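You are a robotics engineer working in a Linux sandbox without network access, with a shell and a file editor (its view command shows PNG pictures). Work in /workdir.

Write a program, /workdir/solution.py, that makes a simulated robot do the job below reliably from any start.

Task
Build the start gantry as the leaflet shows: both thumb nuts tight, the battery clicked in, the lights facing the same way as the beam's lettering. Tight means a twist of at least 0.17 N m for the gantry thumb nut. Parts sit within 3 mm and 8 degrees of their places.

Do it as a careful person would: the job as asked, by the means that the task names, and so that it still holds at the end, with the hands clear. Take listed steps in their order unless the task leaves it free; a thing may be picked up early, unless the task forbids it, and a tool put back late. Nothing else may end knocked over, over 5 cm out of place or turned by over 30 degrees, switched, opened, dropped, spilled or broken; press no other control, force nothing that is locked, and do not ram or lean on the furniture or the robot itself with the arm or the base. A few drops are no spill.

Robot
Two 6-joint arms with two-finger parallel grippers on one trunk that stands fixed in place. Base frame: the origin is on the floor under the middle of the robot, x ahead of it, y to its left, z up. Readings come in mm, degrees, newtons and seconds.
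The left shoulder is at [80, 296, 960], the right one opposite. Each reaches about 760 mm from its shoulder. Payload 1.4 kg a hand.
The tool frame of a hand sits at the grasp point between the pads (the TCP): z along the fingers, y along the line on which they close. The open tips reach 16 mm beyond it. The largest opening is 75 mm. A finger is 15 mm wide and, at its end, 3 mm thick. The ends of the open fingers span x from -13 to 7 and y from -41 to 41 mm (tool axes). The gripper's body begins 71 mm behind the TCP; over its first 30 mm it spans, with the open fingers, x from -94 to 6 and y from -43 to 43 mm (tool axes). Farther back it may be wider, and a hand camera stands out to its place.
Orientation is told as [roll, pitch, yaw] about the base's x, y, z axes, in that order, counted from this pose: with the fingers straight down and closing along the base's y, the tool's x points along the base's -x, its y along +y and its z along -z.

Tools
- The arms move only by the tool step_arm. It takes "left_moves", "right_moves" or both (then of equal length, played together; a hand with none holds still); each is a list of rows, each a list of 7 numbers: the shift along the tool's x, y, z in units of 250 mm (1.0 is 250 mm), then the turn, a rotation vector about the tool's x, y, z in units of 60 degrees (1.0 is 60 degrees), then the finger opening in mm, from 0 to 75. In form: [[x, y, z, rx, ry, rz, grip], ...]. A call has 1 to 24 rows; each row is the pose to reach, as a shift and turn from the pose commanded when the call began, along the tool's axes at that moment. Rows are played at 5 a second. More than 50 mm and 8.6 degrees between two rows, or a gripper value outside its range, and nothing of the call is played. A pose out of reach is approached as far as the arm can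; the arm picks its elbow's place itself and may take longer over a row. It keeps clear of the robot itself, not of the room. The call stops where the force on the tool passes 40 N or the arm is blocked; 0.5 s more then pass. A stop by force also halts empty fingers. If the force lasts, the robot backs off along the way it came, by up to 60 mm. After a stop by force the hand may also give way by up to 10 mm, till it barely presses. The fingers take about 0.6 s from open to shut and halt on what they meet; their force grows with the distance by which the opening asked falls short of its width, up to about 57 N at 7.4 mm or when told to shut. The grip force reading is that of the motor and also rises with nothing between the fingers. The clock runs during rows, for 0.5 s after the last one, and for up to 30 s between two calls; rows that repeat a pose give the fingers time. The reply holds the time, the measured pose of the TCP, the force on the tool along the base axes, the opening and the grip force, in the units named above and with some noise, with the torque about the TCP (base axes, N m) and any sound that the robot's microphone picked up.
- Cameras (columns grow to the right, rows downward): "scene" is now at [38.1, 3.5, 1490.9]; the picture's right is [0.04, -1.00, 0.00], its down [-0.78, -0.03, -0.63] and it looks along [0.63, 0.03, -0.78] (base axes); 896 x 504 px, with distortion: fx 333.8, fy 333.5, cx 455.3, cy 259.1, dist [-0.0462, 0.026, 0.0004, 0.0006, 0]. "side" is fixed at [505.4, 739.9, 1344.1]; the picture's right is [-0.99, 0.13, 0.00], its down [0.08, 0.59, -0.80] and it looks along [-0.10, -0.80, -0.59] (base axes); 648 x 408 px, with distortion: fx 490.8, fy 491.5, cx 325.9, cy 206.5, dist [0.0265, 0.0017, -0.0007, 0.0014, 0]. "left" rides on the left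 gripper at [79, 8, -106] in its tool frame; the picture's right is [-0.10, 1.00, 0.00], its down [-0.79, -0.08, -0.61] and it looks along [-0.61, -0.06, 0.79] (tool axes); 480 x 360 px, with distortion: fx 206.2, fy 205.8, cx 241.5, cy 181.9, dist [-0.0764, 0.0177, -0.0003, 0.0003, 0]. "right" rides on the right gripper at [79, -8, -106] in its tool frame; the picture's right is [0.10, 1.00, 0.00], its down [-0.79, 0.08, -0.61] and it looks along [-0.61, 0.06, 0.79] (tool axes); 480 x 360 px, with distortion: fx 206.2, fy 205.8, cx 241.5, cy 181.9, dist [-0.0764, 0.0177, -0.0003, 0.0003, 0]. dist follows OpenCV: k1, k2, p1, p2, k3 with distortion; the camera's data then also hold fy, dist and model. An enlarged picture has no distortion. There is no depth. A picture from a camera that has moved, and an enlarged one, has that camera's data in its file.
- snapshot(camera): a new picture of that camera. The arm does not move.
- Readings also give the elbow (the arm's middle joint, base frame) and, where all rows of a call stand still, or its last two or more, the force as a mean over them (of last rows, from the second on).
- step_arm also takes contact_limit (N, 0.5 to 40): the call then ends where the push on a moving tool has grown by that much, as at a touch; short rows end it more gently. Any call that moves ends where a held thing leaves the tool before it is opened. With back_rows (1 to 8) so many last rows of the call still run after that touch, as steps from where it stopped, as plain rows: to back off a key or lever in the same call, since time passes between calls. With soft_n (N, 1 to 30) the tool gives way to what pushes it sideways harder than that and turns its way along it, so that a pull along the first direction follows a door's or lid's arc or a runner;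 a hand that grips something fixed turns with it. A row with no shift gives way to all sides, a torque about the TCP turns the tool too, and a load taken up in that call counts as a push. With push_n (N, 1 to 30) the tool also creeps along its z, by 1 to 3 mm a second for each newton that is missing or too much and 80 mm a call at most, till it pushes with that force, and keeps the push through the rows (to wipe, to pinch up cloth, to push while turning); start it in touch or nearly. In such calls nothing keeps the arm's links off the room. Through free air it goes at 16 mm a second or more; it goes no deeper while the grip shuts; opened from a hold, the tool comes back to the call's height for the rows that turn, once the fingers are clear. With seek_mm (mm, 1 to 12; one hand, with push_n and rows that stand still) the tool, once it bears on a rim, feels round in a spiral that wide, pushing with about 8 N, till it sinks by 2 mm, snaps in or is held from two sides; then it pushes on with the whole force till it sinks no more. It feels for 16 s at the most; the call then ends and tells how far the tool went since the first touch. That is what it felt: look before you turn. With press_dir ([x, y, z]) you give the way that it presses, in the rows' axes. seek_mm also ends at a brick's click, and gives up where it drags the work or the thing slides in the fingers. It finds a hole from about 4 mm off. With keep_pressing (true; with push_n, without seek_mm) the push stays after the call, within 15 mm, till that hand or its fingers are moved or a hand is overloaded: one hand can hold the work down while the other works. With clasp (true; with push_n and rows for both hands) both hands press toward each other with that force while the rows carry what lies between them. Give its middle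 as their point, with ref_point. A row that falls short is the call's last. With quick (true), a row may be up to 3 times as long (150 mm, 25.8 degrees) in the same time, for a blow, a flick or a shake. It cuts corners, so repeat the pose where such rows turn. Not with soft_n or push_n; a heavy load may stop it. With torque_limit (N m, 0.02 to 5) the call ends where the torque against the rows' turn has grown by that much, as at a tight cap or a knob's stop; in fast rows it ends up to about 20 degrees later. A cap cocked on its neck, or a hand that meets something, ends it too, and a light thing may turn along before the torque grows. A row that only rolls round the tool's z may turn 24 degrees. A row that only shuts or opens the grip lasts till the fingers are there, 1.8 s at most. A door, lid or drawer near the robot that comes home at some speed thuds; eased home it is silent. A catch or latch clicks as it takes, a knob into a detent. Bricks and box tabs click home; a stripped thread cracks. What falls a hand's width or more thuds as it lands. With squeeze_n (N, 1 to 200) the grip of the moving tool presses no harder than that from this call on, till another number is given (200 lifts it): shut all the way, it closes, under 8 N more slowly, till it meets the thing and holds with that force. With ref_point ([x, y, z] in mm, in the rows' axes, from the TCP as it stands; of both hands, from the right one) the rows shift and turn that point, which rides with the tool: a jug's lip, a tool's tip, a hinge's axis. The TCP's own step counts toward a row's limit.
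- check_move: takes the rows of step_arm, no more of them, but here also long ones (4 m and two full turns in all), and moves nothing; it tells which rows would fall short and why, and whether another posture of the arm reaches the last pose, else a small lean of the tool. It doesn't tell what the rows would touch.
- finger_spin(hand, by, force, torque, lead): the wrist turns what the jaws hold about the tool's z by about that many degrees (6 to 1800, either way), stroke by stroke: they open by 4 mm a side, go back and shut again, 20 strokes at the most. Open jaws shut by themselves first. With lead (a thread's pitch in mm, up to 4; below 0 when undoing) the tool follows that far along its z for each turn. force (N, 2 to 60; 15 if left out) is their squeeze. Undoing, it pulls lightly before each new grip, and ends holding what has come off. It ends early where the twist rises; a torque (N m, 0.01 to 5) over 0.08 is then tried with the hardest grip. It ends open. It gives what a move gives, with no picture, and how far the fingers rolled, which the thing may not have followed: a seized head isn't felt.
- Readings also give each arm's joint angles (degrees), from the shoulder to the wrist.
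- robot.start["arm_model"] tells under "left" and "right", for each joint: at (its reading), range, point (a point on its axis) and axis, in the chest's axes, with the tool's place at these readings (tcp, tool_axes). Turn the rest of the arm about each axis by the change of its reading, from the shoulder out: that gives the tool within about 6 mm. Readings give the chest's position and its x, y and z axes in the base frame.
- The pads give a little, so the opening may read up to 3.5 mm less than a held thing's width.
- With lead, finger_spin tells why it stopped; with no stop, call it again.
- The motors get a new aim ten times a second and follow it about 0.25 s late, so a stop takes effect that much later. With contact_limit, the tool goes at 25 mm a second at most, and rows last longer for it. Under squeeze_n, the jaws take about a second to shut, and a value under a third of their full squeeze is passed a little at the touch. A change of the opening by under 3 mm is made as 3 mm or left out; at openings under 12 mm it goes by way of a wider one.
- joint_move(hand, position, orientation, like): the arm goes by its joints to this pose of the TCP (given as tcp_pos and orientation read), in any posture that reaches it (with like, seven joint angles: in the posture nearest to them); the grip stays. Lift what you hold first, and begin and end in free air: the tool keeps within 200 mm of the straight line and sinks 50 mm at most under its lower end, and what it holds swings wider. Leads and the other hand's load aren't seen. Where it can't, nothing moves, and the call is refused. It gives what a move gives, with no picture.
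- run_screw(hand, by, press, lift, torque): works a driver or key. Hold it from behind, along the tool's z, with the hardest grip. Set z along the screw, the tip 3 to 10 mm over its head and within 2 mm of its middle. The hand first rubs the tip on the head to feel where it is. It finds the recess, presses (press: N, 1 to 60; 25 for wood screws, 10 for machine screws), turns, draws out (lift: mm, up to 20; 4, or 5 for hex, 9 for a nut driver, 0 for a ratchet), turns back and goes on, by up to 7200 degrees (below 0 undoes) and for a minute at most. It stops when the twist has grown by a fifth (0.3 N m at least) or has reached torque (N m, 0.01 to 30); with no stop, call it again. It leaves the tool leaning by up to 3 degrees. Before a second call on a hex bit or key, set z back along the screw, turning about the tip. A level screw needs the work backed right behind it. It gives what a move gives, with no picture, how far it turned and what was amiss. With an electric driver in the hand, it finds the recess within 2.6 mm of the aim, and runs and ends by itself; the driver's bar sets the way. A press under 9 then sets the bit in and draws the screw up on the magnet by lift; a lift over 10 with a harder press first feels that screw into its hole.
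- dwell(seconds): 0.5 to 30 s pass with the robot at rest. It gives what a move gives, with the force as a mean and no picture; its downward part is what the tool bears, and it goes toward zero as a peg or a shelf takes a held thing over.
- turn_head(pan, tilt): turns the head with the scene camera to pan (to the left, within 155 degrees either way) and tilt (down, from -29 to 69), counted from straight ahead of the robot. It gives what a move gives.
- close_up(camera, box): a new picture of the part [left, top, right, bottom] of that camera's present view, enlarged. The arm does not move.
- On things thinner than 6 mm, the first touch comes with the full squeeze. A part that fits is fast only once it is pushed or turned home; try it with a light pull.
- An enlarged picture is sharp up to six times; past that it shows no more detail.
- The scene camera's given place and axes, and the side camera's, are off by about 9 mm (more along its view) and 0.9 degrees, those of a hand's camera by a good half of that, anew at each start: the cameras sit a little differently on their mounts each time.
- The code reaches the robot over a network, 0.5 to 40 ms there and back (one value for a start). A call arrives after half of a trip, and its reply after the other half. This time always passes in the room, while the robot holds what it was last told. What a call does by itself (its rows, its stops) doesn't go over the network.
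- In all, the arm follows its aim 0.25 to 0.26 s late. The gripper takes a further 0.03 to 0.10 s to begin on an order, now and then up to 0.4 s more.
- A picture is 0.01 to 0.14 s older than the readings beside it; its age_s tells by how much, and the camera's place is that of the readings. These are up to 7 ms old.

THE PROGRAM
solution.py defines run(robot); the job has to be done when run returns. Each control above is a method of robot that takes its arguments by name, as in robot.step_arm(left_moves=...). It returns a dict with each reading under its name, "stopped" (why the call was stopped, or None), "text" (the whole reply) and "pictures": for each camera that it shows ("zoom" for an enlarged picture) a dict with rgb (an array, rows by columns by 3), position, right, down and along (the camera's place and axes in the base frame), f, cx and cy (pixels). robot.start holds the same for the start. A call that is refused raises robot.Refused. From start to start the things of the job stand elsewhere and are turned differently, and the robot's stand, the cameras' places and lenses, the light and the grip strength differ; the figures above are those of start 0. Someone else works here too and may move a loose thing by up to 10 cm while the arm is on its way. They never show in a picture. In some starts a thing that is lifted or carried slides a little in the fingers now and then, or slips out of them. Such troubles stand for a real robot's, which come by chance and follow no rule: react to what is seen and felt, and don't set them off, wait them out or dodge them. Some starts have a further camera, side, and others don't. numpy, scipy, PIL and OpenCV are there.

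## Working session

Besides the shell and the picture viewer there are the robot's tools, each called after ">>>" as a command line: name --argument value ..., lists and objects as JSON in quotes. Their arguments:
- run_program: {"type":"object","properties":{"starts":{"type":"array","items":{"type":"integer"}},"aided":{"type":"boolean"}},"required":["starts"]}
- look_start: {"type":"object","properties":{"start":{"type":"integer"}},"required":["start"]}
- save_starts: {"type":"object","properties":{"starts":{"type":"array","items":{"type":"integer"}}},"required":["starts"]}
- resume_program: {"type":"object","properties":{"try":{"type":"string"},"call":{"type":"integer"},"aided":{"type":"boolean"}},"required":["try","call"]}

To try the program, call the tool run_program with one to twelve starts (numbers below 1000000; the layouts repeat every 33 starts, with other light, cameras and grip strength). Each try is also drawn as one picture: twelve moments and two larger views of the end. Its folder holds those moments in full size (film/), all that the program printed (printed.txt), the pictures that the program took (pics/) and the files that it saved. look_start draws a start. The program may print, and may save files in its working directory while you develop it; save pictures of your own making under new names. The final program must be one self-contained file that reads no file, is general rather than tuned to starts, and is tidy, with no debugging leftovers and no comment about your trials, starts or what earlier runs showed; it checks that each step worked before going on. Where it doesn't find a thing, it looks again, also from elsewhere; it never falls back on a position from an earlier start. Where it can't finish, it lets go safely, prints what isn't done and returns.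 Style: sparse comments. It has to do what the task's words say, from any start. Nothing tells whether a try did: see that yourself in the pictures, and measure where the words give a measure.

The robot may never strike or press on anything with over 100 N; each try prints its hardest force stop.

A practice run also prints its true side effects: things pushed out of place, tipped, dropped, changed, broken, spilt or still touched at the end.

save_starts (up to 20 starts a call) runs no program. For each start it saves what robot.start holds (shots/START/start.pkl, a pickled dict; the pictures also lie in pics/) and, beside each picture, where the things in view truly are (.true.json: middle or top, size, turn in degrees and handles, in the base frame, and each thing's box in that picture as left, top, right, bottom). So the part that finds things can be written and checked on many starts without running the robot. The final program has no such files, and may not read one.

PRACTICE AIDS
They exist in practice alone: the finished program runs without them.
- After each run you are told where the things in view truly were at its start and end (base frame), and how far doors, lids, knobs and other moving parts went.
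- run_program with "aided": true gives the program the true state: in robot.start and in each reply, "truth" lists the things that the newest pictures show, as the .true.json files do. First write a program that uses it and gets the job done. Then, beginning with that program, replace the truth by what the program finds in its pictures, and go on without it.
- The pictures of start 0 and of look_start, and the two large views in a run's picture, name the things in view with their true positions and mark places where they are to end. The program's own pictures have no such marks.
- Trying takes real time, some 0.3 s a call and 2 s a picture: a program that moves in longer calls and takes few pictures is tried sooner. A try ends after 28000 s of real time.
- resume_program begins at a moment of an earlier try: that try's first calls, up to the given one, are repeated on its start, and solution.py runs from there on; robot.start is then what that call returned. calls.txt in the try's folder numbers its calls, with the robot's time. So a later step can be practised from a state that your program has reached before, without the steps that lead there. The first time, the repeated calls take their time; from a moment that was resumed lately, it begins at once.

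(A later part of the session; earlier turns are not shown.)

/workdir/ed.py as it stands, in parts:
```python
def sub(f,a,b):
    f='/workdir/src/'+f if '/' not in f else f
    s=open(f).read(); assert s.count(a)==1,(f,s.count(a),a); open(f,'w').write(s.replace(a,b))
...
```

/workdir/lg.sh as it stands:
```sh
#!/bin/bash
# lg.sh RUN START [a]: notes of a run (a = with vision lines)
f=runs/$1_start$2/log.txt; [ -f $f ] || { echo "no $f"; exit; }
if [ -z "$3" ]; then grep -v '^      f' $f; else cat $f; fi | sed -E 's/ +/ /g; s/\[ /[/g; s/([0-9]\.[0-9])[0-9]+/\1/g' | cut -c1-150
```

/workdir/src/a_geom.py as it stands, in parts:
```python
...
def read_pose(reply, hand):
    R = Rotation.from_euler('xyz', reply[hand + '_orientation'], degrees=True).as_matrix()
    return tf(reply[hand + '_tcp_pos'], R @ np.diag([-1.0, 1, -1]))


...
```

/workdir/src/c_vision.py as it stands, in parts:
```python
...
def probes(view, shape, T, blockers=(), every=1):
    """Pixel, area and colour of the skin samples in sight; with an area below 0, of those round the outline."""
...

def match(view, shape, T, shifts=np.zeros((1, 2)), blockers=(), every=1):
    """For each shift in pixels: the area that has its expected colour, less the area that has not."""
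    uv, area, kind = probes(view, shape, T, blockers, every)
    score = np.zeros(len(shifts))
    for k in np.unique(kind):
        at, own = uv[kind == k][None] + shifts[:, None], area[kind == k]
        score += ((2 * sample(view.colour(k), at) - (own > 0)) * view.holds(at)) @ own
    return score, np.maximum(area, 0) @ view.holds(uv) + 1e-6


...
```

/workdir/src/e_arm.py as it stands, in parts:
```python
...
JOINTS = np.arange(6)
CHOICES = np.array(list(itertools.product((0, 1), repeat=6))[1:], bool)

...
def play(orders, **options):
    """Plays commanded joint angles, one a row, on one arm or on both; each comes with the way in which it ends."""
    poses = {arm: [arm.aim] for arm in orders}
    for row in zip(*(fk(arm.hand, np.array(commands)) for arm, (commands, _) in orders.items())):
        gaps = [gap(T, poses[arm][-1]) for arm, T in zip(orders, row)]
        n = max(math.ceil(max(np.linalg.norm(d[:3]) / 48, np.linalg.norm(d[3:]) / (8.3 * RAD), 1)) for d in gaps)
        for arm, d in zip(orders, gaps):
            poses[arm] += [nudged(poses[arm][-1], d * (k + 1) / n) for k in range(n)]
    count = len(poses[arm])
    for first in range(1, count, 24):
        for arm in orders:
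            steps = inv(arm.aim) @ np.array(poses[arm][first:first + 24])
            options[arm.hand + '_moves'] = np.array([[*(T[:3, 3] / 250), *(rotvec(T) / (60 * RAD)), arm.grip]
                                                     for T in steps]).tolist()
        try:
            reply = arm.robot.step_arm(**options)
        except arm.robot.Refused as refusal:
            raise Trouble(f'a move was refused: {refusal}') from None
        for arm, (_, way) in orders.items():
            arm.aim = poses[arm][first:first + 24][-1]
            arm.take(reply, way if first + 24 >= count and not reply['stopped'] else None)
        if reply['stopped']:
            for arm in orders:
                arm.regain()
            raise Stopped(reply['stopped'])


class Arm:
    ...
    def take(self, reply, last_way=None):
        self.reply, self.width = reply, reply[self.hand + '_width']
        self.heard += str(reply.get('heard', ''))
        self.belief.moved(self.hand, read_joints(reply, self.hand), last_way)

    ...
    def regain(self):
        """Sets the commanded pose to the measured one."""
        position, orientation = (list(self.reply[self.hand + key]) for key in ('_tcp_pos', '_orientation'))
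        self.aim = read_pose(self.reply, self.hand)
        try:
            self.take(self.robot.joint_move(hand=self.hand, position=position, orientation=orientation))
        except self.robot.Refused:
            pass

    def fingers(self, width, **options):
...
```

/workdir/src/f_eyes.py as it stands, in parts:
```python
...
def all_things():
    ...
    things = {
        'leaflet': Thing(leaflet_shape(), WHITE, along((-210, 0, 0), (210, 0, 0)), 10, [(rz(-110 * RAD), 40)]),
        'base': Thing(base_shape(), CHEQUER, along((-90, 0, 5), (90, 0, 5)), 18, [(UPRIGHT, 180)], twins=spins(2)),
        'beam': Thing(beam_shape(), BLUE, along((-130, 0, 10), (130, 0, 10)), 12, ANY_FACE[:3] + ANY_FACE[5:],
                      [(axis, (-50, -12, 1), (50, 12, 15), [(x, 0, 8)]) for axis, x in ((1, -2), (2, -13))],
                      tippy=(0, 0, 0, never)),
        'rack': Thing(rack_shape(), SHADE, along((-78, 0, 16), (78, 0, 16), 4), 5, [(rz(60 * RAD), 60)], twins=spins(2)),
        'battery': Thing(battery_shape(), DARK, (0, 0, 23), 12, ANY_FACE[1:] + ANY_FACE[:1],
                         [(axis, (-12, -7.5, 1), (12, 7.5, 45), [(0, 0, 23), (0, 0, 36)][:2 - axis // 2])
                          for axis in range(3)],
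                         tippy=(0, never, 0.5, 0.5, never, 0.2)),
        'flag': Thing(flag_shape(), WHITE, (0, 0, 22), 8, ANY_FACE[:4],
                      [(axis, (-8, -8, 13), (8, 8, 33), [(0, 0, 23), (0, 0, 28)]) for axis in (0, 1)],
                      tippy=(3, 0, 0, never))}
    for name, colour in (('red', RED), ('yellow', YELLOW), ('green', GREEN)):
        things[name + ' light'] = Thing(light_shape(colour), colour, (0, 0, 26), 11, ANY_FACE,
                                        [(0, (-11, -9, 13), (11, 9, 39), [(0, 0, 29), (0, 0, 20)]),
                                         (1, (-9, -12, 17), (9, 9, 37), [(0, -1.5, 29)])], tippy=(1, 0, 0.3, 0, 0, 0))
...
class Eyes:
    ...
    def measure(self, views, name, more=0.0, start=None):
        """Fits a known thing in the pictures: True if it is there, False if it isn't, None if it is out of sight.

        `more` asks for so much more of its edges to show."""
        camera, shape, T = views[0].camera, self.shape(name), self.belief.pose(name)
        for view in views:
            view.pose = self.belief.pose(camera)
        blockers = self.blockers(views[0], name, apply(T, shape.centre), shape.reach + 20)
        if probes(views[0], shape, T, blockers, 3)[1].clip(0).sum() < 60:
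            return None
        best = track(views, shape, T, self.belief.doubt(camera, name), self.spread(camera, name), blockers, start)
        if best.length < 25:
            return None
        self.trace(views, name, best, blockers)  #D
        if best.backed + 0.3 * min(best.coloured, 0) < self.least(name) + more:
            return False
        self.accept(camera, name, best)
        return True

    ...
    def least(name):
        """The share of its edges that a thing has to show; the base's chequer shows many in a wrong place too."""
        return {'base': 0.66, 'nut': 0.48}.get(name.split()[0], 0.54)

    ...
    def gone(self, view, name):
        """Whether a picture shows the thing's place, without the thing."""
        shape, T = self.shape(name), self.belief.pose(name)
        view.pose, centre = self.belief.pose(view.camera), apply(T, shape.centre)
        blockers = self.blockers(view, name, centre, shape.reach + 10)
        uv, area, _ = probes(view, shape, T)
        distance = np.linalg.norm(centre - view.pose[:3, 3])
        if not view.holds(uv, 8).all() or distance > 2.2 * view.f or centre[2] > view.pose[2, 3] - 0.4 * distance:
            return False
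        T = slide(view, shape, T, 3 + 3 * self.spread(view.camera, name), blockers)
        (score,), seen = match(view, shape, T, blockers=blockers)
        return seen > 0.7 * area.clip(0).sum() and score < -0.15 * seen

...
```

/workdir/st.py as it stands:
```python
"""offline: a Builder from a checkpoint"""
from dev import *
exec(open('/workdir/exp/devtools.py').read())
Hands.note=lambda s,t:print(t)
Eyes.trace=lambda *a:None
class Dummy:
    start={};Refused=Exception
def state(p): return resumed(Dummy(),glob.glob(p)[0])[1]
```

```bash
cd /workdir && cat ed.py && cp -r src v/src_024 && python3 - <<'E'
from ed import *
f='src/e_arm.py'
sub(f,"""            for arm in orders:
                arm.regain()
""","""            for arm in orders:
                arm.aim = read_pose(reply, arm.hand)
                arm.regain()
""")
sub(f,'''        """Sets the commanded pose to the measured one."""
        position, orientation = (list(self.reply[self.hand + key]) for key in ('_tcp_pos', '_orientation'))
        self.aim = read_pose(self.reply, self.hand)
        try:
            self.take(self.robot.joint_move(hand=self.hand, position=position, orientation=orientation))
        except self.robot.Refused:
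            pass
''','''        """Sets the commanded pose to the measured one: rows are relative, so their sum drifts from it."""
        position, orientation, like = (list(self.reply[self.hand + key])
                                       for key in ('_tcp_pos', '_orientation', '_joint angles'))
        try:
            reply = self.robot.joint_move(hand=self.hand, position=position, orientation=orientation, like=like)
        except self.robot.Refused:
            return
        self.aim = read_pose(self.reply, self.hand)
        self.take(reply)
''')
sub(f,"CHOICES = np.array(list(itertools.product((0, 1), repeat=6))[1:], bool)","CHOICES = np.array(list(itertools.product((0, 1), repeat=6))[1:32], bool)  # the first joint is too jerky to pulse")
f='src/c_vision.py'
sub(f,'''def match(view, shape, T, shifts=np.zeros((1, 2)), blockers=(), every=1):
    """For each shift in pixels: the area that has its expected colour, less the area that has not."""
    uv, area, kind = probes(view, shape, T, blockers, every)
''','''def match(view, shape, T, shifts=np.zeros((1, 2)), blockers=(), every=1, surround=True):
    """For each shift in pixels: the area that has its expected colour, less the area that has not."""
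    uv, area, kind = probes(view, shape, T, blockers, every)
    area = area if surround else area.clip(0)
''')
f='src/f_eyes.py'
sub(f,"""        if best.backed + 0.3 * min(best.coloured, 0) < self.least(name) + more:
""","""        (colour,), area = match(views[0], shape, best.pose, blockers=blockers, surround=False)
        if best.backed + 0.3 * min(colour / (area + 10), 0) < self.least(name) + more:
""")
sub(f,"""        (score,), seen = match(view, shape, T, blockers=blockers)
        return seen > 0.7 * area.clip(0).sum() and score < -0.15 * seen""","""        (score,), seen = match(view, shape, T, blockers=blockers, surround=False)
        return seen > 0.7 * area.clip(0).sum() and score < -0.3 * seen""")
sub(f,"""[(axis, (-12, -7.5, 1), (12, 7.5, 45), [(0, 0, 23), (0, 0, 36)][:2 - axis // 2])
                          for axis in range(3)],""","""[(axis, (-12, -7.5, 1), (12, 7.5, 45), points) for axis, points in enumerate((
                             [(0, 0, 23), (0, -4, 27), (0, 4, 27), (0, 0, 36)], [(0, 0, 23), (0, 0, 36)],
                             [(0, 0, 23), (0, -4, 23), (0, 4, 23)]))],""")
E
python3 t36.py 'runs/024_start6/ck*stepbattery*' battery r | cut -c1-330 | head -14
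```

```text
def sub(f,a,b):
    f='/workdir/src/'+f if '/' not in f else f
    s=open(f).read(); assert s.count(a)==1,(f,s.count(a),a); open(f,'w').write(s.replace(a,b))
def between(f,a,b,new):
    """replaces from the start of a up to the start of b"""
    f='/workdir/src/'+f if '/' not in f else f
    s=open(f).read(); assert s.count(a)==1,(f,s.count(a),a); i=s.index(a); j=s.index(b,i+1) if b else len(s); open(f,'w').write(s[:i]+new+s[j:])
at [453.68  65.38 748.47] axes [[0.3, -1.0, 0.0], [0.0, -0.0, -1.0], [1.0, 0.3, 0.0]] beam [342.71  69.95 867.02] 89.36483597690861
[('leaflet', array([585.,  82.])), ('base', array([341.,  70.])), ('beam', array([343.,  70.])), ('red light', array([420., -66.])), ('tower 1', array([343., 195.])), ('tower 2', array([340., -55.])), ('nut 1', array([344., 195.])), ('nut 2', array([342., -55.]))]
left pick x-90:1 z+135:1 z+150:1 z+165:1 z+180:1
left goal x+-45:1 x+-30:1 x+-15:1 x-45:1 x-30:1 x-15:1 y+45:1 y+30:1 y+15:1 y--45:1 y--30:1 y--15:1
right pick z+-165:2 z+-150:2 z--135:1 z--150:2
right goal x+-45:1 x+-30:1 x+-15:1 x-45:1 x-30:1 x-15:1 y+75:1 y+60:1 y+45:1 y+30:1 y+15:1 y--75:1 y--60:1 y--45:1 y--30:1 y--15:1
Move(hand='left', grasp=np.int64(1301), twin=array([[ 1., -0.,  0.,  0.],
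       [ 0.,  1.,  0.,  0.],
       [ 0.,  0.,  1.,  0.],
       [ 0.,  0.,  0.,  1.]]), stop=array([[  0.5 ,  -0.  ,  -0.87, 479.92],
       [  0.87,   0.  ,   0.5 , 348.5 ],
       [  0.  ,  -1.  ,   0.  , 748.5 ],
       [  0.  ,   0.  ,   0.  ,   1.  ]]), cost=np.float64(9.088122330198159)) 1.857935905456543
rest [ 0. -1.  0.] 144
```

```bash
cd /workdir && grep -h 'width .* of ' runs/02[2-4]_*/log.txt | sed -E 's/.*width ([0-9.]+) of ([0-9.]+).*/\2 \1/' | awk '{a[$1]=a[$1]" "sprintf("%.1f",$2-$1)} END{for(k in a) print k":"a[k]}' | cut -c1-260; ./lg.sh 024 12 a | awk '/== nut 2/,/aligned/' | grep -E 'nut|width' | head -9 | cut -c1-100
```

```text
26: -0.5 -0.4 -0.4 -0.5 -0.5 -0.5 -0.2 -0.4 -0.4 -0.5 -0.4 -0.5 -0.5 -0.4 -0.4 -0.5 -0.7
18: -0.9 -0.9 -0.9 -1.3 -1.0 -1.0
6: -0.3 -0.3 -0.2 -0.2 -0.2 -0.2 -0.5 -0.3 -0.3 -0.3 -0.5 -0.5 -0.3 -0.3 -0.4 -0.5 -0.5 -0.5
25.2: -0.6 -0.7 -1.1 -1.1 -1.2 -0.6 -0.6 -1.2 -0.9 -1.1 -1.1 -3.3 -1.3 -0.7 -0.7 -1.3 -0.7 -1.3 -1.3 -0.7 -1.0 -0.7 -0.6 -0.6 -0.6 -1.0 -0.8 -0.6
26.0: -0.9 -0.7 -0.8 -0.8 -0.8 -0.7 -0.5 -0.7 -0.5 -0.5 -0.6 -0.7
17.0: -0.7 -0.5 -0.7 -0.7
46.0: -1.0 -1.0 -0.9
23: -0.9 -0.8 -0.9 -1.1 -0.8 -0.8 -1.0 -1.0 -0.6 -1.0 -0.9 -0.7
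24: -1.0 -0.6 -0.6 -0.6 -0.8 -0.4 -0.6 -0.5 -0.6 -0.6 -0.9 -0.9 -0.9 -0.6 -0.6 -0.4 -0.4 -0.4 -0.8 -0.8 -1.0 -1.0 -0.6 -0.6 -0.5 -0.5 -0.5 -1.0
 885 [714] == nut 2: right cost 2.7 tilt 30 stop None
 f358 717 t893 right nut 2 b0.8 c0.9 L149 [-4. 2.8 1.7 2.7 0.6 1.2] id
 f359 717 t893 right nut 2 b0.8 c0.9 L147 [-4. 3.1 1.3 1. 0.4 3.3]
 f360 720 t896 right nut 2 b0.8 c0.7 L142 [-0.4 -1.2 0.9 0.7 0.4 2.7]
 f361 723 t899 right nut 2 b0.6 c0.1 L134 [-5.4 4.8 -1.1 0.6 -2.7 18.6]
 906 [729] width 21.9 of 25.2 force 57.7
 f362 731 t908 right nut 2 b0.8 c0.4 L137 [3.3 -9.2 1.5 1.6 0.5 0.1]
 f363 733 t912 right nut 2 b0.7 c0.4 L136 [-3.9 -2.6 1.9 0.1 0.3 -0.2]
 f367 739 t918 right nut 2 b0.8 c0.3 L139 [-2.9 -2. 2.2 1.1 -2.3 -0.1]
```

```bash
cd /workdir && ls && wc -l src/*.py && cat build.py && cat src/a_geom.py src/b_shapes.py
```

```text
all25.sh
br.sh
build.py
cap.py
ck.py
dev.py
dump.py
ed.py
exp
k0.py
ld.py
lg.sh
mock.py
mont.py
mt.py
pics
replay.py
runs
setd.py
shots
solution.py
src
st.py
start0
t1.py
t10.py
t11.py
t12.py
t13.py
t14.py
t15.py
t16.py
t17.py
t18.py
t19.py
t2.py
t20.py
t21.py
t22.py
t23.py
t24.py
t25.py
t26.py
t27.py
t28.py
t29.py
t3.py
t30.py
t31.py
t32.py
t33.py
t34.py
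t35.py
t36.py
t4.py
t5.py
t6.py
t7.py
t8.py
t9.py
v
   197 src/a_geom.py
   271 src/b_shapes.py
   276 src/c_vision.py
   144 src/d_belief.py
   230 src/e_arm.py
   348 src/f_eyes.py
   304 src/g_plan.py
   374 src/h_job.py
   594 src/i_build.py
  2738 total
import sys,re,glob,json,os
"""build.py [extra files]: dev build. build.py final: the tidy program."""
src=''.join(open(f).read() for f in sorted(glob.glob('/workdir/src/*.py')))
src=re.sub(r"D\('\w+', *(-?[\w.]+)\)",r'\1',src)
if sys.argv[1:]==['final']:
    src=''.join(l for l in src.splitlines(True) if not l.rstrip().endswith('#D'))
else:
    src+=open('/workdir/exp/devtools.py').read()+''.join(open(f).read() for f in sys.argv[1:])
open('/workdir/solution.py','w').write(src);compile(src,'solution.py','exec');print(src.count('\n'),'lines')
"""Builds the start gantry: finds the parts, plans grasps and regrasps, and fits each part under the hand's camera."""
import collections
import copy
import functools
import itertools
import math

import cv2
import numpy as np
from scipy.spatial.distance import cdist
from scipy.spatial.transform import Rotation

RAD = math.pi / 180
TABLE = 740.0
SIDE = {'left': 1, 'right': -1}
OTHER = {'left': 'right', 'right': 'left'}
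EX, EY, EZ = np.eye(3)


# ---------------------------------------------------------------- frames

def unit(v):
    v = np.asarray(v, float)
    return v / (np.linalg.norm(v, axis=-1, keepdims=True) + 1e-12)


def rx(a):
    c, s = math.cos(a), math.sin(a)
    return np.array([[1, 0, 0], [0, c, -s], [0, s, c]])


def ry(a):
    c, s = math.cos(a), math.sin(a)
    return np.array([[c, 0, s], [0, 1, 0], [-s, 0, c]])


def rz(a):
    c, s = math.cos(a), math.sin(a)
    return np.array([[c, -s, 0], [s, c, 0], [0, 0, 1]])


def tf(p=(0, 0, 0), R=None):
    T = np.eye(4)
    T[:3, 3] = p
    if R is not None:
        T[:3, :3] = R
    return T


def inv(T):
    return tf(-T[:3, :3].T @ T[:3, 3], T[:3, :3].T)


def apply(T, P):
    return np.asarray(P, float) @ T[:3, :3].T + T[:3, 3]


def rotvec(R):
    return Rotation.from_matrix(R[:3, :3]).as_rotvec()


def turn(v):
    return cv2.Rodrigues(np.asarray(v, float))[0]


def nudged(T, d):
    """T shifted by d[:3] and turned about its own origin by d[3:], both in the outer axes."""
    return tf(T[:3, 3] + d[:3], turn(d[3:6]) @ T[:3, :3])


def gap(A, B):
    """The nudge that takes B to A."""
    return np.r_[A[:3, 3] - B[:3, 3], rotvec(A[:3, :3] @ B[:3, :3].T)]


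def lever(arm):
    """Turns a nudge about one point into the same nudge about a point that lies `arm` away."""
    M = np.eye(6)
    M[:3, 3:] = np.cross(arm, np.eye(3))
    return M


def axes(T):
    return np.kron(np.eye(2), T[:3, :3])


def variance(shift, angle):
    """The covariance of a nudge with these standard errors, in mm and degrees."""
    return np.diag(np.r_[np.broadcast_to(shift, 3), np.broadcast_to(angle, 3) * RAD] ** 2)


def raised(T, dz):
    return tf((0, 0, dz)) @ T


def backed_off(T, distance):
    return T @ tf((0, 0, -distance))


def heading(T):
    return math.atan2(T[1, 0], T[0, 0])


def read_pose(reply, hand):
    R = Rotation.from_euler('xyz', reply[hand + '_orientation'], degrees=True).as_matrix()
    return tf(reply[hand + '_tcp_pos'], R @ np.diag([-1.0, 1, -1]))


def camera_pose(picture):
    U, _, V = np.linalg.svd(np.array([picture['right'], picture['down'], picture['along']], float).T)
    return tf(picture['position'], U @ V)


# ---------------------------------------------------------------- arm kinematics

Q_LOW = np.array([-100, -60, -80, -84, -84, -114]) * RAD
Q_HIGH = np.array([100, 110, 78, 84, 84, 114]) * RAD
CHAIN = (((0, 0, 0), 2), ((20, 0, 0), 1), ((0, 0, 264), 1), ((245, 0, 60), 1), ((74, 0, 0), 2), ((0, 0, 0), 0))
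WRIST_TO_TOOL = tf((166.3, 0, -44), ry(90 * RAD))
MASSES = ((1, (0, 0, 132), 1.4), (2, (125, 0, 50), 1.0), (3, (60, 0, 40), 0.5), (4, (30, 0, 0), 0.4),
          (5, (75, 0, -8), 0.75))


def shoulder(hand):
    return np.array([60, 300 * SIDE[hand], 960.0])


def links(hand, q):
    """The frames at the six joints and at the tool, for one set of joint angles or for many."""
    T, frames = tf(shoulder(hand)), []
    for j, (offset, axis) in enumerate(CHAIN):
        A = np.tile(tf(offset), q.shape[:-1] + (1, 1))
        a, b = (axis + 1) % 3, (axis + 2) % 3
        A[..., a, a] = A[..., b, b] = np.cos(q[..., j])
        A[..., b, a] = np.sin(q[..., j])
        A[..., a, b] = -A[..., b, a]
        T = T @ A
        frames.append(T)
    return frames + [T @ WRIST_TO_TOOL]


def fk(hand, q):
    return links(hand, q)[6]


def joint_lines(frames):
    return np.array([T[:3, a] for T, (_, a) in zip(frames, CHAIN)]), np.array([T[:3, 3] for T in frames[:6]])


def jacobian(hand, q, point=None):
    frames = links(hand, q)
    ways, places = joint_lines(frames)
    return np.vstack([np.cross(ways, (frames[6][:3, 3] if point is None else point) - places).T, ways.T])


def loads(hand, q):
    """The torque of the arm's own weight on each joint, in N m."""
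    frames = links(hand, q)
    ways, places = joint_lines(frames)
    torque = np.zeros(6)
    for last, centre, mass in MASSES:
        arm = apply(frames[last], centre) - places
        torque[:last + 1] += (ways[:, 1] * arm[:, 0] - ways[:, 0] * arm[:, 1])[:last + 1] * mass * 9.81e-3
    return torque


def ik(hand, T):
    """Joint angles for one tool pose or for many; not a number where the arm is too short."""
    W = T @ inv(WRIST_TO_TOOL)
    w = W[..., :3, 3] - shoulder(hand)
    q1 = np.arctan2(w[..., 1], w[..., 0])
    c, s = np.cos(q1)[..., None], np.sin(q1)[..., None]
    ahead, aside = c * W[..., 0, :3] + s * W[..., 1, :3], c * W[..., 1, :3] - s * W[..., 0, :3]
    pitch = np.arctan2(-W[..., 2, 0], ahead[..., 0])
    r = np.hypot(w[..., 0], w[..., 1]) - 20 - 74 * np.cos(pitch)
    z = w[..., 2] + 74 * np.sin(pitch)
    a, b, d = 264, math.hypot(245, 60), np.hypot(r, z)
    with np.errstate(invalid='ignore'):
        q2 = np.arctan2(r, z) - np.arccos((a * a + d * d - b * b) / (2 * a * d))
        q3 = math.pi - np.arccos((a * a + b * b - d * d) / (2 * a * b)) - math.atan2(245, 60)
    return np.stack([q1, q2, q3, pitch - q2 - q3, np.arcsin(aside[..., 0].clip(-1, 1)),
                     np.arctan2(-aside[..., 2], aside[..., 1])], -1)


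def room(q):
    """How many degrees the joints keep from the ends of their ranges; below 0 out of reach."""
    return np.nan_to_num(np.minimum(q - Q_LOW, Q_HIGH - q).min(-1) / RAD, nan=-99)


def read_joints(reply, hand):
    """The joint readings, sharpened by the finer reading of the tool's pose."""
    j, s = reply[hand + '_joint angles'], SIDE[hand]
    q = np.array([-s * j[0], j[1], j[3] - 90, j[4], s * (j[5] - 90), -s * j[6]]) * RAD
    w = np.array([10] * 3 + [18 / RAD] * 3)
    A = np.vstack([jacobian(hand, q) * w[:, None], np.eye(6) * 20 / RAD])
    b = np.r_[gap(read_pose(reply, hand), fk(hand, q)) * w, np.zeros(6)]
    return q + np.linalg.lstsq(A, b, rcond=None)[0]


# ---------------------------------------------------------------- the parts' shapes

ANY, RED, YELLOW, GREEN, ORANGE, BLUE, GREY, DARK, WHITE, TEAL, WOOD, SHADE, CHEQUER = range(13)


def ring(radius, n=24, centre=(0, 0)):
    a = np.arange(n) * 2 * math.pi / n
    return np.c_[np.cos(a), np.sin(a)] * radius + centre


def rectangle(x0, x1, y0, y1):
    return np.array([(x0, y0), (x1, y0), (x1, y1), (x0, y1)], float)


def sides(outline):
    """Start, vector and outward normal of each side of an anticlockwise outline."""
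    d = np.roll(outline, -1, 0) - outline
    return outline, d, unit(np.c_[d[:, 1], -d[:, 0]])


def lifted(xy, z):
    xy = np.atleast_2d(xy)
    return np.c_[xy, np.full(len(xy), float(z))]


class Shape:
    """Convex solids and painted marks, sampled along their edges and over their skin; true within `rough` mm."""

    def __init__(self, step, grain, rough=0.2):
        self.step, self.grain, self.rough = step, grain, rough
        self.hulls, self.blocks, self.edges, self.skin = [], [], [], []

    def line(self, F, a, b, n1, n2, out, colour, radius=0.0, crease=True):
        length = np.linalg.norm(b - a)
        n = max(1, round(length / self.step))
        R = F[:3, :3]
        rest = np.r_[R @ unit(b - a), R @ n1, R @ n2, R @ out, radius, crease, colour, length / n, len(self.edges)]
        points = apply(F, a + np.outer((np.arange(n) + 0.5) / n, b - a))
        self.edges.append(np.c_[points, np.tile(rest, (n, 1))])

    def patch(self, F, corner, u, v, normal, colour, outline=None):
        nu, nv = (max(1, round(np.linalg.norm(d) / self.grain)) for d in (u, v))
        a, b = (g.reshape(-1, 1) for g in np.meshgrid((np.arange(nu) + 0.5) / nu, (np.arange(nv) + 0.5) / nv))
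        P = corner + a * u + b * v
        if outline is not None:
            start, _, out = sides(outline)
            P = P[(P[:, :2] @ out.T <= (start * out).sum(1)).all(1)]
        rest = np.r_[F[:3, :3] @ normal, np.linalg.norm(np.cross(u, v)) / (nu * nv), colour]
        self.skin.append(np.c_[apply(F, P), np.tile(rest, (len(P), 1))])

    def prism(self, outline, z0, z1, colour, F=tf(), radius=0.0, edges=True, block=True):
        start, d, out = sides(outline)
        lo, hi = outline.min(0), outline.max(0)
        normals = np.vstack([lifted(out, 0), EZ, -EZ]) @ F[:3, :3].T
        offsets = np.r_[(start * out).sum(1), z1, -z0] - 0.3 * radius - 0.15
        self.hulls.append((normals, offsets + normals @ F[:3, 3]))
        if block:
            self.blocks.append((F @ tf(np.r_[(lo + hi) / 2, (z0 + z1) / 2]), np.r_[hi - lo, z1 - z0] / 2))
        for z, n in ((z0, -EZ), (z1, EZ)):
            self.patch(F, np.r_[lo, z], (hi - lo)[0] * EX, (hi - lo)[1] * EY, n, colour, outline)
        core = outline - radius * (out + np.roll(out, 1, 0))
        out = lifted(out, 0)
        for i, (a, b) in enumerate(zip(core, np.roll(core, -1, 0))):
            self.patch(F, np.r_[start[i], z0], np.r_[d[i], 0], (z1 - z0) * EZ, out[i], colour)
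            if edges:
                low, high, sharp = z0 + radius, z1 - radius, radius < 0.7
                for z, n in ((low, -EZ), (high, EZ)):
                    self.line(F, np.r_[a, z], np.r_[b, z], out[i], n, out[i] + n, colour, radius, sharp)
                self.line(F, np.r_[a, low], np.r_[a, high], out[i], out[i - 1], out[i] + out[i - 1], colour,
                          radius, sharp and len(outline) == 4)

    def box(self, x0, x1, y0, y1, z0, z1, colour, **more):
        self.prism(rectangle(x0, x1, y0, y1), z0, z1, colour, **more)

    def loft(self, low, high, colour, edges=True, capped=False):
        """A tapering block between two anticlockwise quadrangles."""
        rise, run = high - low, np.roll(low, -1, 0) - low
        out = unit(np.cross(run, rise))
        normals = np.vstack([out, -EZ, EZ])
        self.hulls.append((normals, (normals * np.vstack([low, low[0], high[0]])).sum(1) - 0.15))
        for i in range(4 * edges):
            top = high[(i + 1) % 4] - high[i]
            self.patch(tf(), low[i] + (run[i] - top) / 4, (run[i] + top) / 2, rise[i] - (run[i] - top) / 2, out[i], colour)
            self.line(tf(), low[i], high[i], out[i], out[i - 1], out[i] + out[i - 1], colour, crease=False)
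            if capped:
                self.line(tf(), high[i], high[(i + 1) % 4], out[i], EZ, out[i] + EZ, colour, crease=False)

    def rim(self, outline, which, colour, F):
        start, d, out = (lifted(v, 0) for v in sides(outline))
        for i in which:
            self.line(F, start[i], start[i] + d[i], EZ, EZ, out[i], colour)

    def mark(self, outline, z, colour, F=tf(), edges=True):
        start, _, out = sides(outline)
        self.rim(outline, range(len(outline) * edges), colour, F @ tf((0, 0, z)))
        for S in self.skin:
            P = apply(inv(F), S[:, :3])
            inside = (P[:, :2] @ out.T <= (start * out).sum(1)).all(1) & (abs(P[:, 2] - z) < 0.5)
            S[inside & (S[:, 3:6] @ F[:3, 2] > 0.9), 7] = colour

    def socket(self, x, half, wall, z0, z1, colour, edges=True):
        a, b = half
        self.box(x - a - wall, x + a + wall, -b - wall, -b, z0, z1, colour, edges=False)
        self.box(x - a - wall, x + a + wall, b, b + wall, z0, z1, colour, edges=False)
        self.box(x - a - wall, x - a, -b, b, z0, z1, colour, edges=False)
        self.box(x + a, x + a + wall, -b, b, z0, z1, colour, edges=False)
        start, d, out = (lifted(v, 0) for v in sides(rectangle(x - a - wall, x + a + wall, -b - wall, b + wall)))
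        for i, corner in enumerate(start + z1 * EZ if edges else ()):
            self.line(tf(), corner, corner + d[i], out[i], EZ, out[i] + EZ, colour)
            self.line(tf(), corner - (z1 - z0) * EZ, corner, out[i], out[i - 1], out[i] + out[i - 1], colour)

    def done(self):
        self.edges, self.skin = np.vstack([np.zeros((0, 20))] + self.edges), np.vstack(self.skin)
        self.normals = np.vstack([n for n, _ in self.hulls])
        self.offsets = np.concatenate([d for _, d in self.hulls])
        self.firsts = np.cumsum([0] + [len(d) for _, d in self.hulls[:-1]])
        self.corners = np.vstack([apply(T, half * CUBE) for T, half in self.blocks])
        self.centre = (self.corners.min(0) + self.corners.max(0)) / 2
        self.reach = np.linalg.norm(self.corners - self.centre, axis=1).max()
        return self

    def hides(self, points, eye):
        """Which of the points this shape hides from the eye; both are given in its frame."""
        if not len(points):
            return np.zeros(0, bool)
        height = points @ self.normals.T - self.offsets
        rate = (eye - points) @ self.normals.T
        t = -height / np.where(abs(rate) < 1e-9, 1e-9, rate)
        enter = np.maximum.reduceat(np.where(rate < 0, t, 0), self.firsts, axis=1)
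        leave = np.minimum.reduceat(np.where(rate >= 0, t, 1), self.firsts, axis=1)
        return (np.maximum(enter, 0) < np.minimum(leave, 1)).any(1)


CUBE = np.array(list(itertools.product((-1, 1), repeat=3)), float)
FRONT = tf(R=rx(90 * RAD))
TABLE_DEPTH, TABLE_WIDTH = 525.0, 1045.0
ROD_X, ROD_TOP, PLATE, TOWER, BEAM = 125.0, 159.0, 6.8, 120.0, 16.0
LIGHT_X = {'red': -30.0, 'yellow': 0.0, 'green': 30.0}
FLAG_X, BATTERY_X, PEG = D('flagx', 72.0), D('batx', -72.0), 12.0


def base_shape():
    s = Shape(2.0, 4.7)
    s.box(-149.7, 149.7, -34.9, 34.9, PLATE - 4.9, PLATE, DARK, radius=0.6)
    s.box(-140, 140, -25, 25, 0, PLATE - 4.9, ANY, edges=False)
    for i, j in itertools.product(range(-7, 8), range(-1, 2)):
        if (i + j) % 2 == 0:
            s.mark(rectangle(-7, 7, -7, 7) + (14 * i, 14 * j), PLATE + 0.4, WHITE)
    for x in (-ROD_X, ROD_X):
        s.socket(x, (13, 13), 3, PLATE, PLATE + 8, DARK, edges=False)
        s.prism(ring(2.95, 12, (x, 0)), PLATE, ROD_TOP - 0.7, ANY)
        s.mark(ring(2.1, 12, (x, 0)), ROD_TOP, ANY)
    return s.done()


def beam_shape():
    s = Shape(1.5, 4.0)
    t = D('beam', 16.0)
    s.box(-D('beaml', 143), D('beaml', 143), -D('beamw', 13), D('beamw', 13), 0, t, BLUE, radius=D('beamr', 0.01))
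    for F, z in ((tf(), t), (tf(R=rx(math.pi)), 0)):
        for x in (-D('holex', ROD_X), D('holex', ROD_X)):
            s.mark(ring(D('holer', 3.4), 16, (x, 0)), z, ANY, F)
        h = D('sqhole', 5.35)
        for x in (-D('lightx', 30), 0, D('lightx', 30), D('flagx', 72.0)):
            s.mark(rectangle(x - h, x + h, -h, h), z, ANY, F)
    bx = D('batx', -72.0)
    s.socket(bx, (D('sockl', 13.6), D('sockw', 9.15)), 3, t, t + D('sockh', 7), BLUE)
    for x in (-D('studx', 6), D('studx', 6)):
        s.mark(ring(D('studr', 3), 12, (bx + x, 0)), t + D('studz', 0.1), WHITE)
    s.mark(rectangle(-38, 38, 3, 13), 13, ANY, FRONT, edges=False)
    return s.done()


def tower_shape():
    s = Shape(1.5, 4.0)
    w = D('towerw', 12.0)
    s.box(-w, w, -w, w, D('tower0', 0), D('tower1', TOWER), GREY, radius=D('towerr', 0.71))
    for F, z in ((tf(), TOWER), (tf(R=rx(math.pi)), 0)):
        s.mark(ring(D('bore', 3.4), 16), z, ANY, F)
    return s.done()


def nut_shape():
    """The rims run through the middle of the knurl, and the sides along its crests."""
    s = Shape(1.0, 2.0, 0.45)
    s.prism(ring(D('nutr', 12.1), 36), D('nut0', 0.5), D('nut1', 12.0), ORANGE)
    for side in s.edges[2::3]:
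        side[:, :2] *= D('crest', 1.035)
    s.mark(ring(D('insr', 4.6), 16), D('insz', 12.3), ANY)
    s.mark(ring(D('nutbore', 2.8), 16), D('insz', 12.3), ANY)
    return s.done()


def battery_shape():
    s = Shape(1.0, 2.0)
    s.box(-D('batw', 13), D('batw', 13), -D('batt', 8.5), D('batt', 8.5), 0, D('batl', 46), DARK, radius=D('batr', 1.3))
    w = D('labw', 12.4)
    s.mark(rectangle(-w, w, D('s0', 36.7), D('s1', 40.6)), D('batt', 8.5), TEAL, FRONT)
    s.mark(rectangle(-w, w, D('s2', 33.3), D('s3', 35.05)), D('batt', 8.5), TEAL, FRONT)
    s.mark(rectangle(-9, 9, 7, 29), 8.5, ANY, FRONT, edges=False)
    return s.done()


def light_shape(colour):
    s = Shape(1.0, 2.0)
    p = D('peg', 5.0)
    s.box(-p, p, -p, p, 0, PEG, colour, radius=D('pegr', 0.5))
    s.box(-D('lw', 12), D('lw', 12), -D('ld', 10), D('ld', 10), D('l0', PEG), D('l1', 40), colour, radius=D('lr', 2.0))
    s.prism(ring(D('ringr', 10.0), 24, (0, D('ringz', 26.6))), D('ld', 10), D('ringd', 13), DARK, FRONT)
    s.mark(ring(D('ringi', 8.7), 24, (0, D('ringz', 26.6))), D('ringd', 13), ANY, FRONT)
    return s.done()


def flag_shape():
    s = Shape(1.0, 2.0)
    p = D('peg', 5.0)
    s.box(-p, p, -p, p, 0, PEG, WHITE, radius=D('pegr', 0.5))
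    s.box(-D('fw', 9), D('fw', 9), -D('fw', 9), D('fw', 9), D('f0', PEG), D('f1', 34.0), WHITE, radius=D('fr', 1.5))
    s.prism(ring(D('poler', 1.5), 8), D('f1', 34.0), D('pole1', 88), ANY)
    x0, x1, z0, z1 = D('cx0', 1.2), D('cx1', 37.3), D('cz0', 59), D('cz1', 86)
    s.box(x0, x1, -0.4, 0.4, z0, z1, WHITE, edges=False)
    for F, sign in ((FRONT, 1), (tf(R=rz(math.pi)) @ FRONT, -1)):
        for i, j in itertools.product(range(4), range(3)):
            a, b = sorted(sign * (x0 + (x1 - x0) * k / 4) for k in (i, i + 1))
            s.mark(rectangle(a, b, z0 + (z1 - z0) * j / 3, z0 + (z1 - z0) * (j + 1) / 3), 0.4, ANY, F)
    return s.done()


def hand_shape(width):
    """The fingers at this opening and the gripper's body, in the tool's frame."""
    s = Shape(1.0, 4.0)
    stations = ((-62, -80, 1, 25), (-45, D('b3', -56.2), D('i3', 2.4), D('t3', 21.7)), (D('z2', -11.1), D('b2', -29.7), D('i2', 1.0), D('t2', 7.55)),
                (D('z1', 2.4), D('b1', -16.9), D('i1', 0.12), D('t1', 5.15)), (16, D('b0', -4.65), D('i0', 0.13), D('t0', 2.7)))
    for side in (1, -1):
        rings = [lifted(rectangle(back, 6.5, *sorted(side * (width / 2 + np.array(faces)))), z)
                 for z, back, *faces in stations]
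        for k in range(4):
            s.loft(rings[k], rings[k + 1], DARK, edges=k > 0, capped=k == 3)
    s.box(-94, 12, -width / 2 - 26, width / 2 + 26, -95, -54, ANY, edges=False)
    return s.done()


def leaflet_shape():
    """A tent of two leaning sheets, from the middle of its front foot; only that foot stands out from the wall."""
    s = Shape(4.0, 10.0)
    front, w = tf(R=rx(-D('lean', 17) * RAD)), D('leafw', 210)
    for F in (front, tf((0, 160, 0), rz(math.pi)) @ front):
        s.box(-w, w, 0, 0.4, 0, 300, ANY, F=F, edges=False)
    for strip in ((-w, w, 0, 12), (-w, 12 - w, 0, 90), (w - 12, w, 0, 90)):
        s.mark(rectangle(*strip), 0, WHITE, front @ FRONT, edges=False)
    s.rim(rectangle(-w, w, 0, 90), (0, 1, 3), WHITE, front @ FRONT)
    return s.done()


def rack_shape():
    s = Shape(1.5, 4.0)
    s.box(-D('rackl', 104.7), D('rackl', 104.7), -D('rackw', 18), D('rackw', 18), 0, D('rackh', 16), ANY)
    for x in (-1.5, -0.5, 0.5, 1.5):
        s.mark(rectangle(-D('rackq', 5.6), D('rackq', 5.6), -D('rackq', 5.6), D('rackq', 5.6)) + (x * D('rackp', 52), 0), D('rackh', 16), SHADE)
    return s.done()


def table_shape():
    """The table's top, from its far right corner."""
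    s = Shape(8.0, 40.0)
    top = rectangle(-TABLE_DEPTH, 0, 0, TABLE_WIDTH)
    s.prism(top, -0.4, 0, WOOD, edges=False)
    s.rim(top, (0, 1, 2), WOOD, tf())
    return s.done()
```

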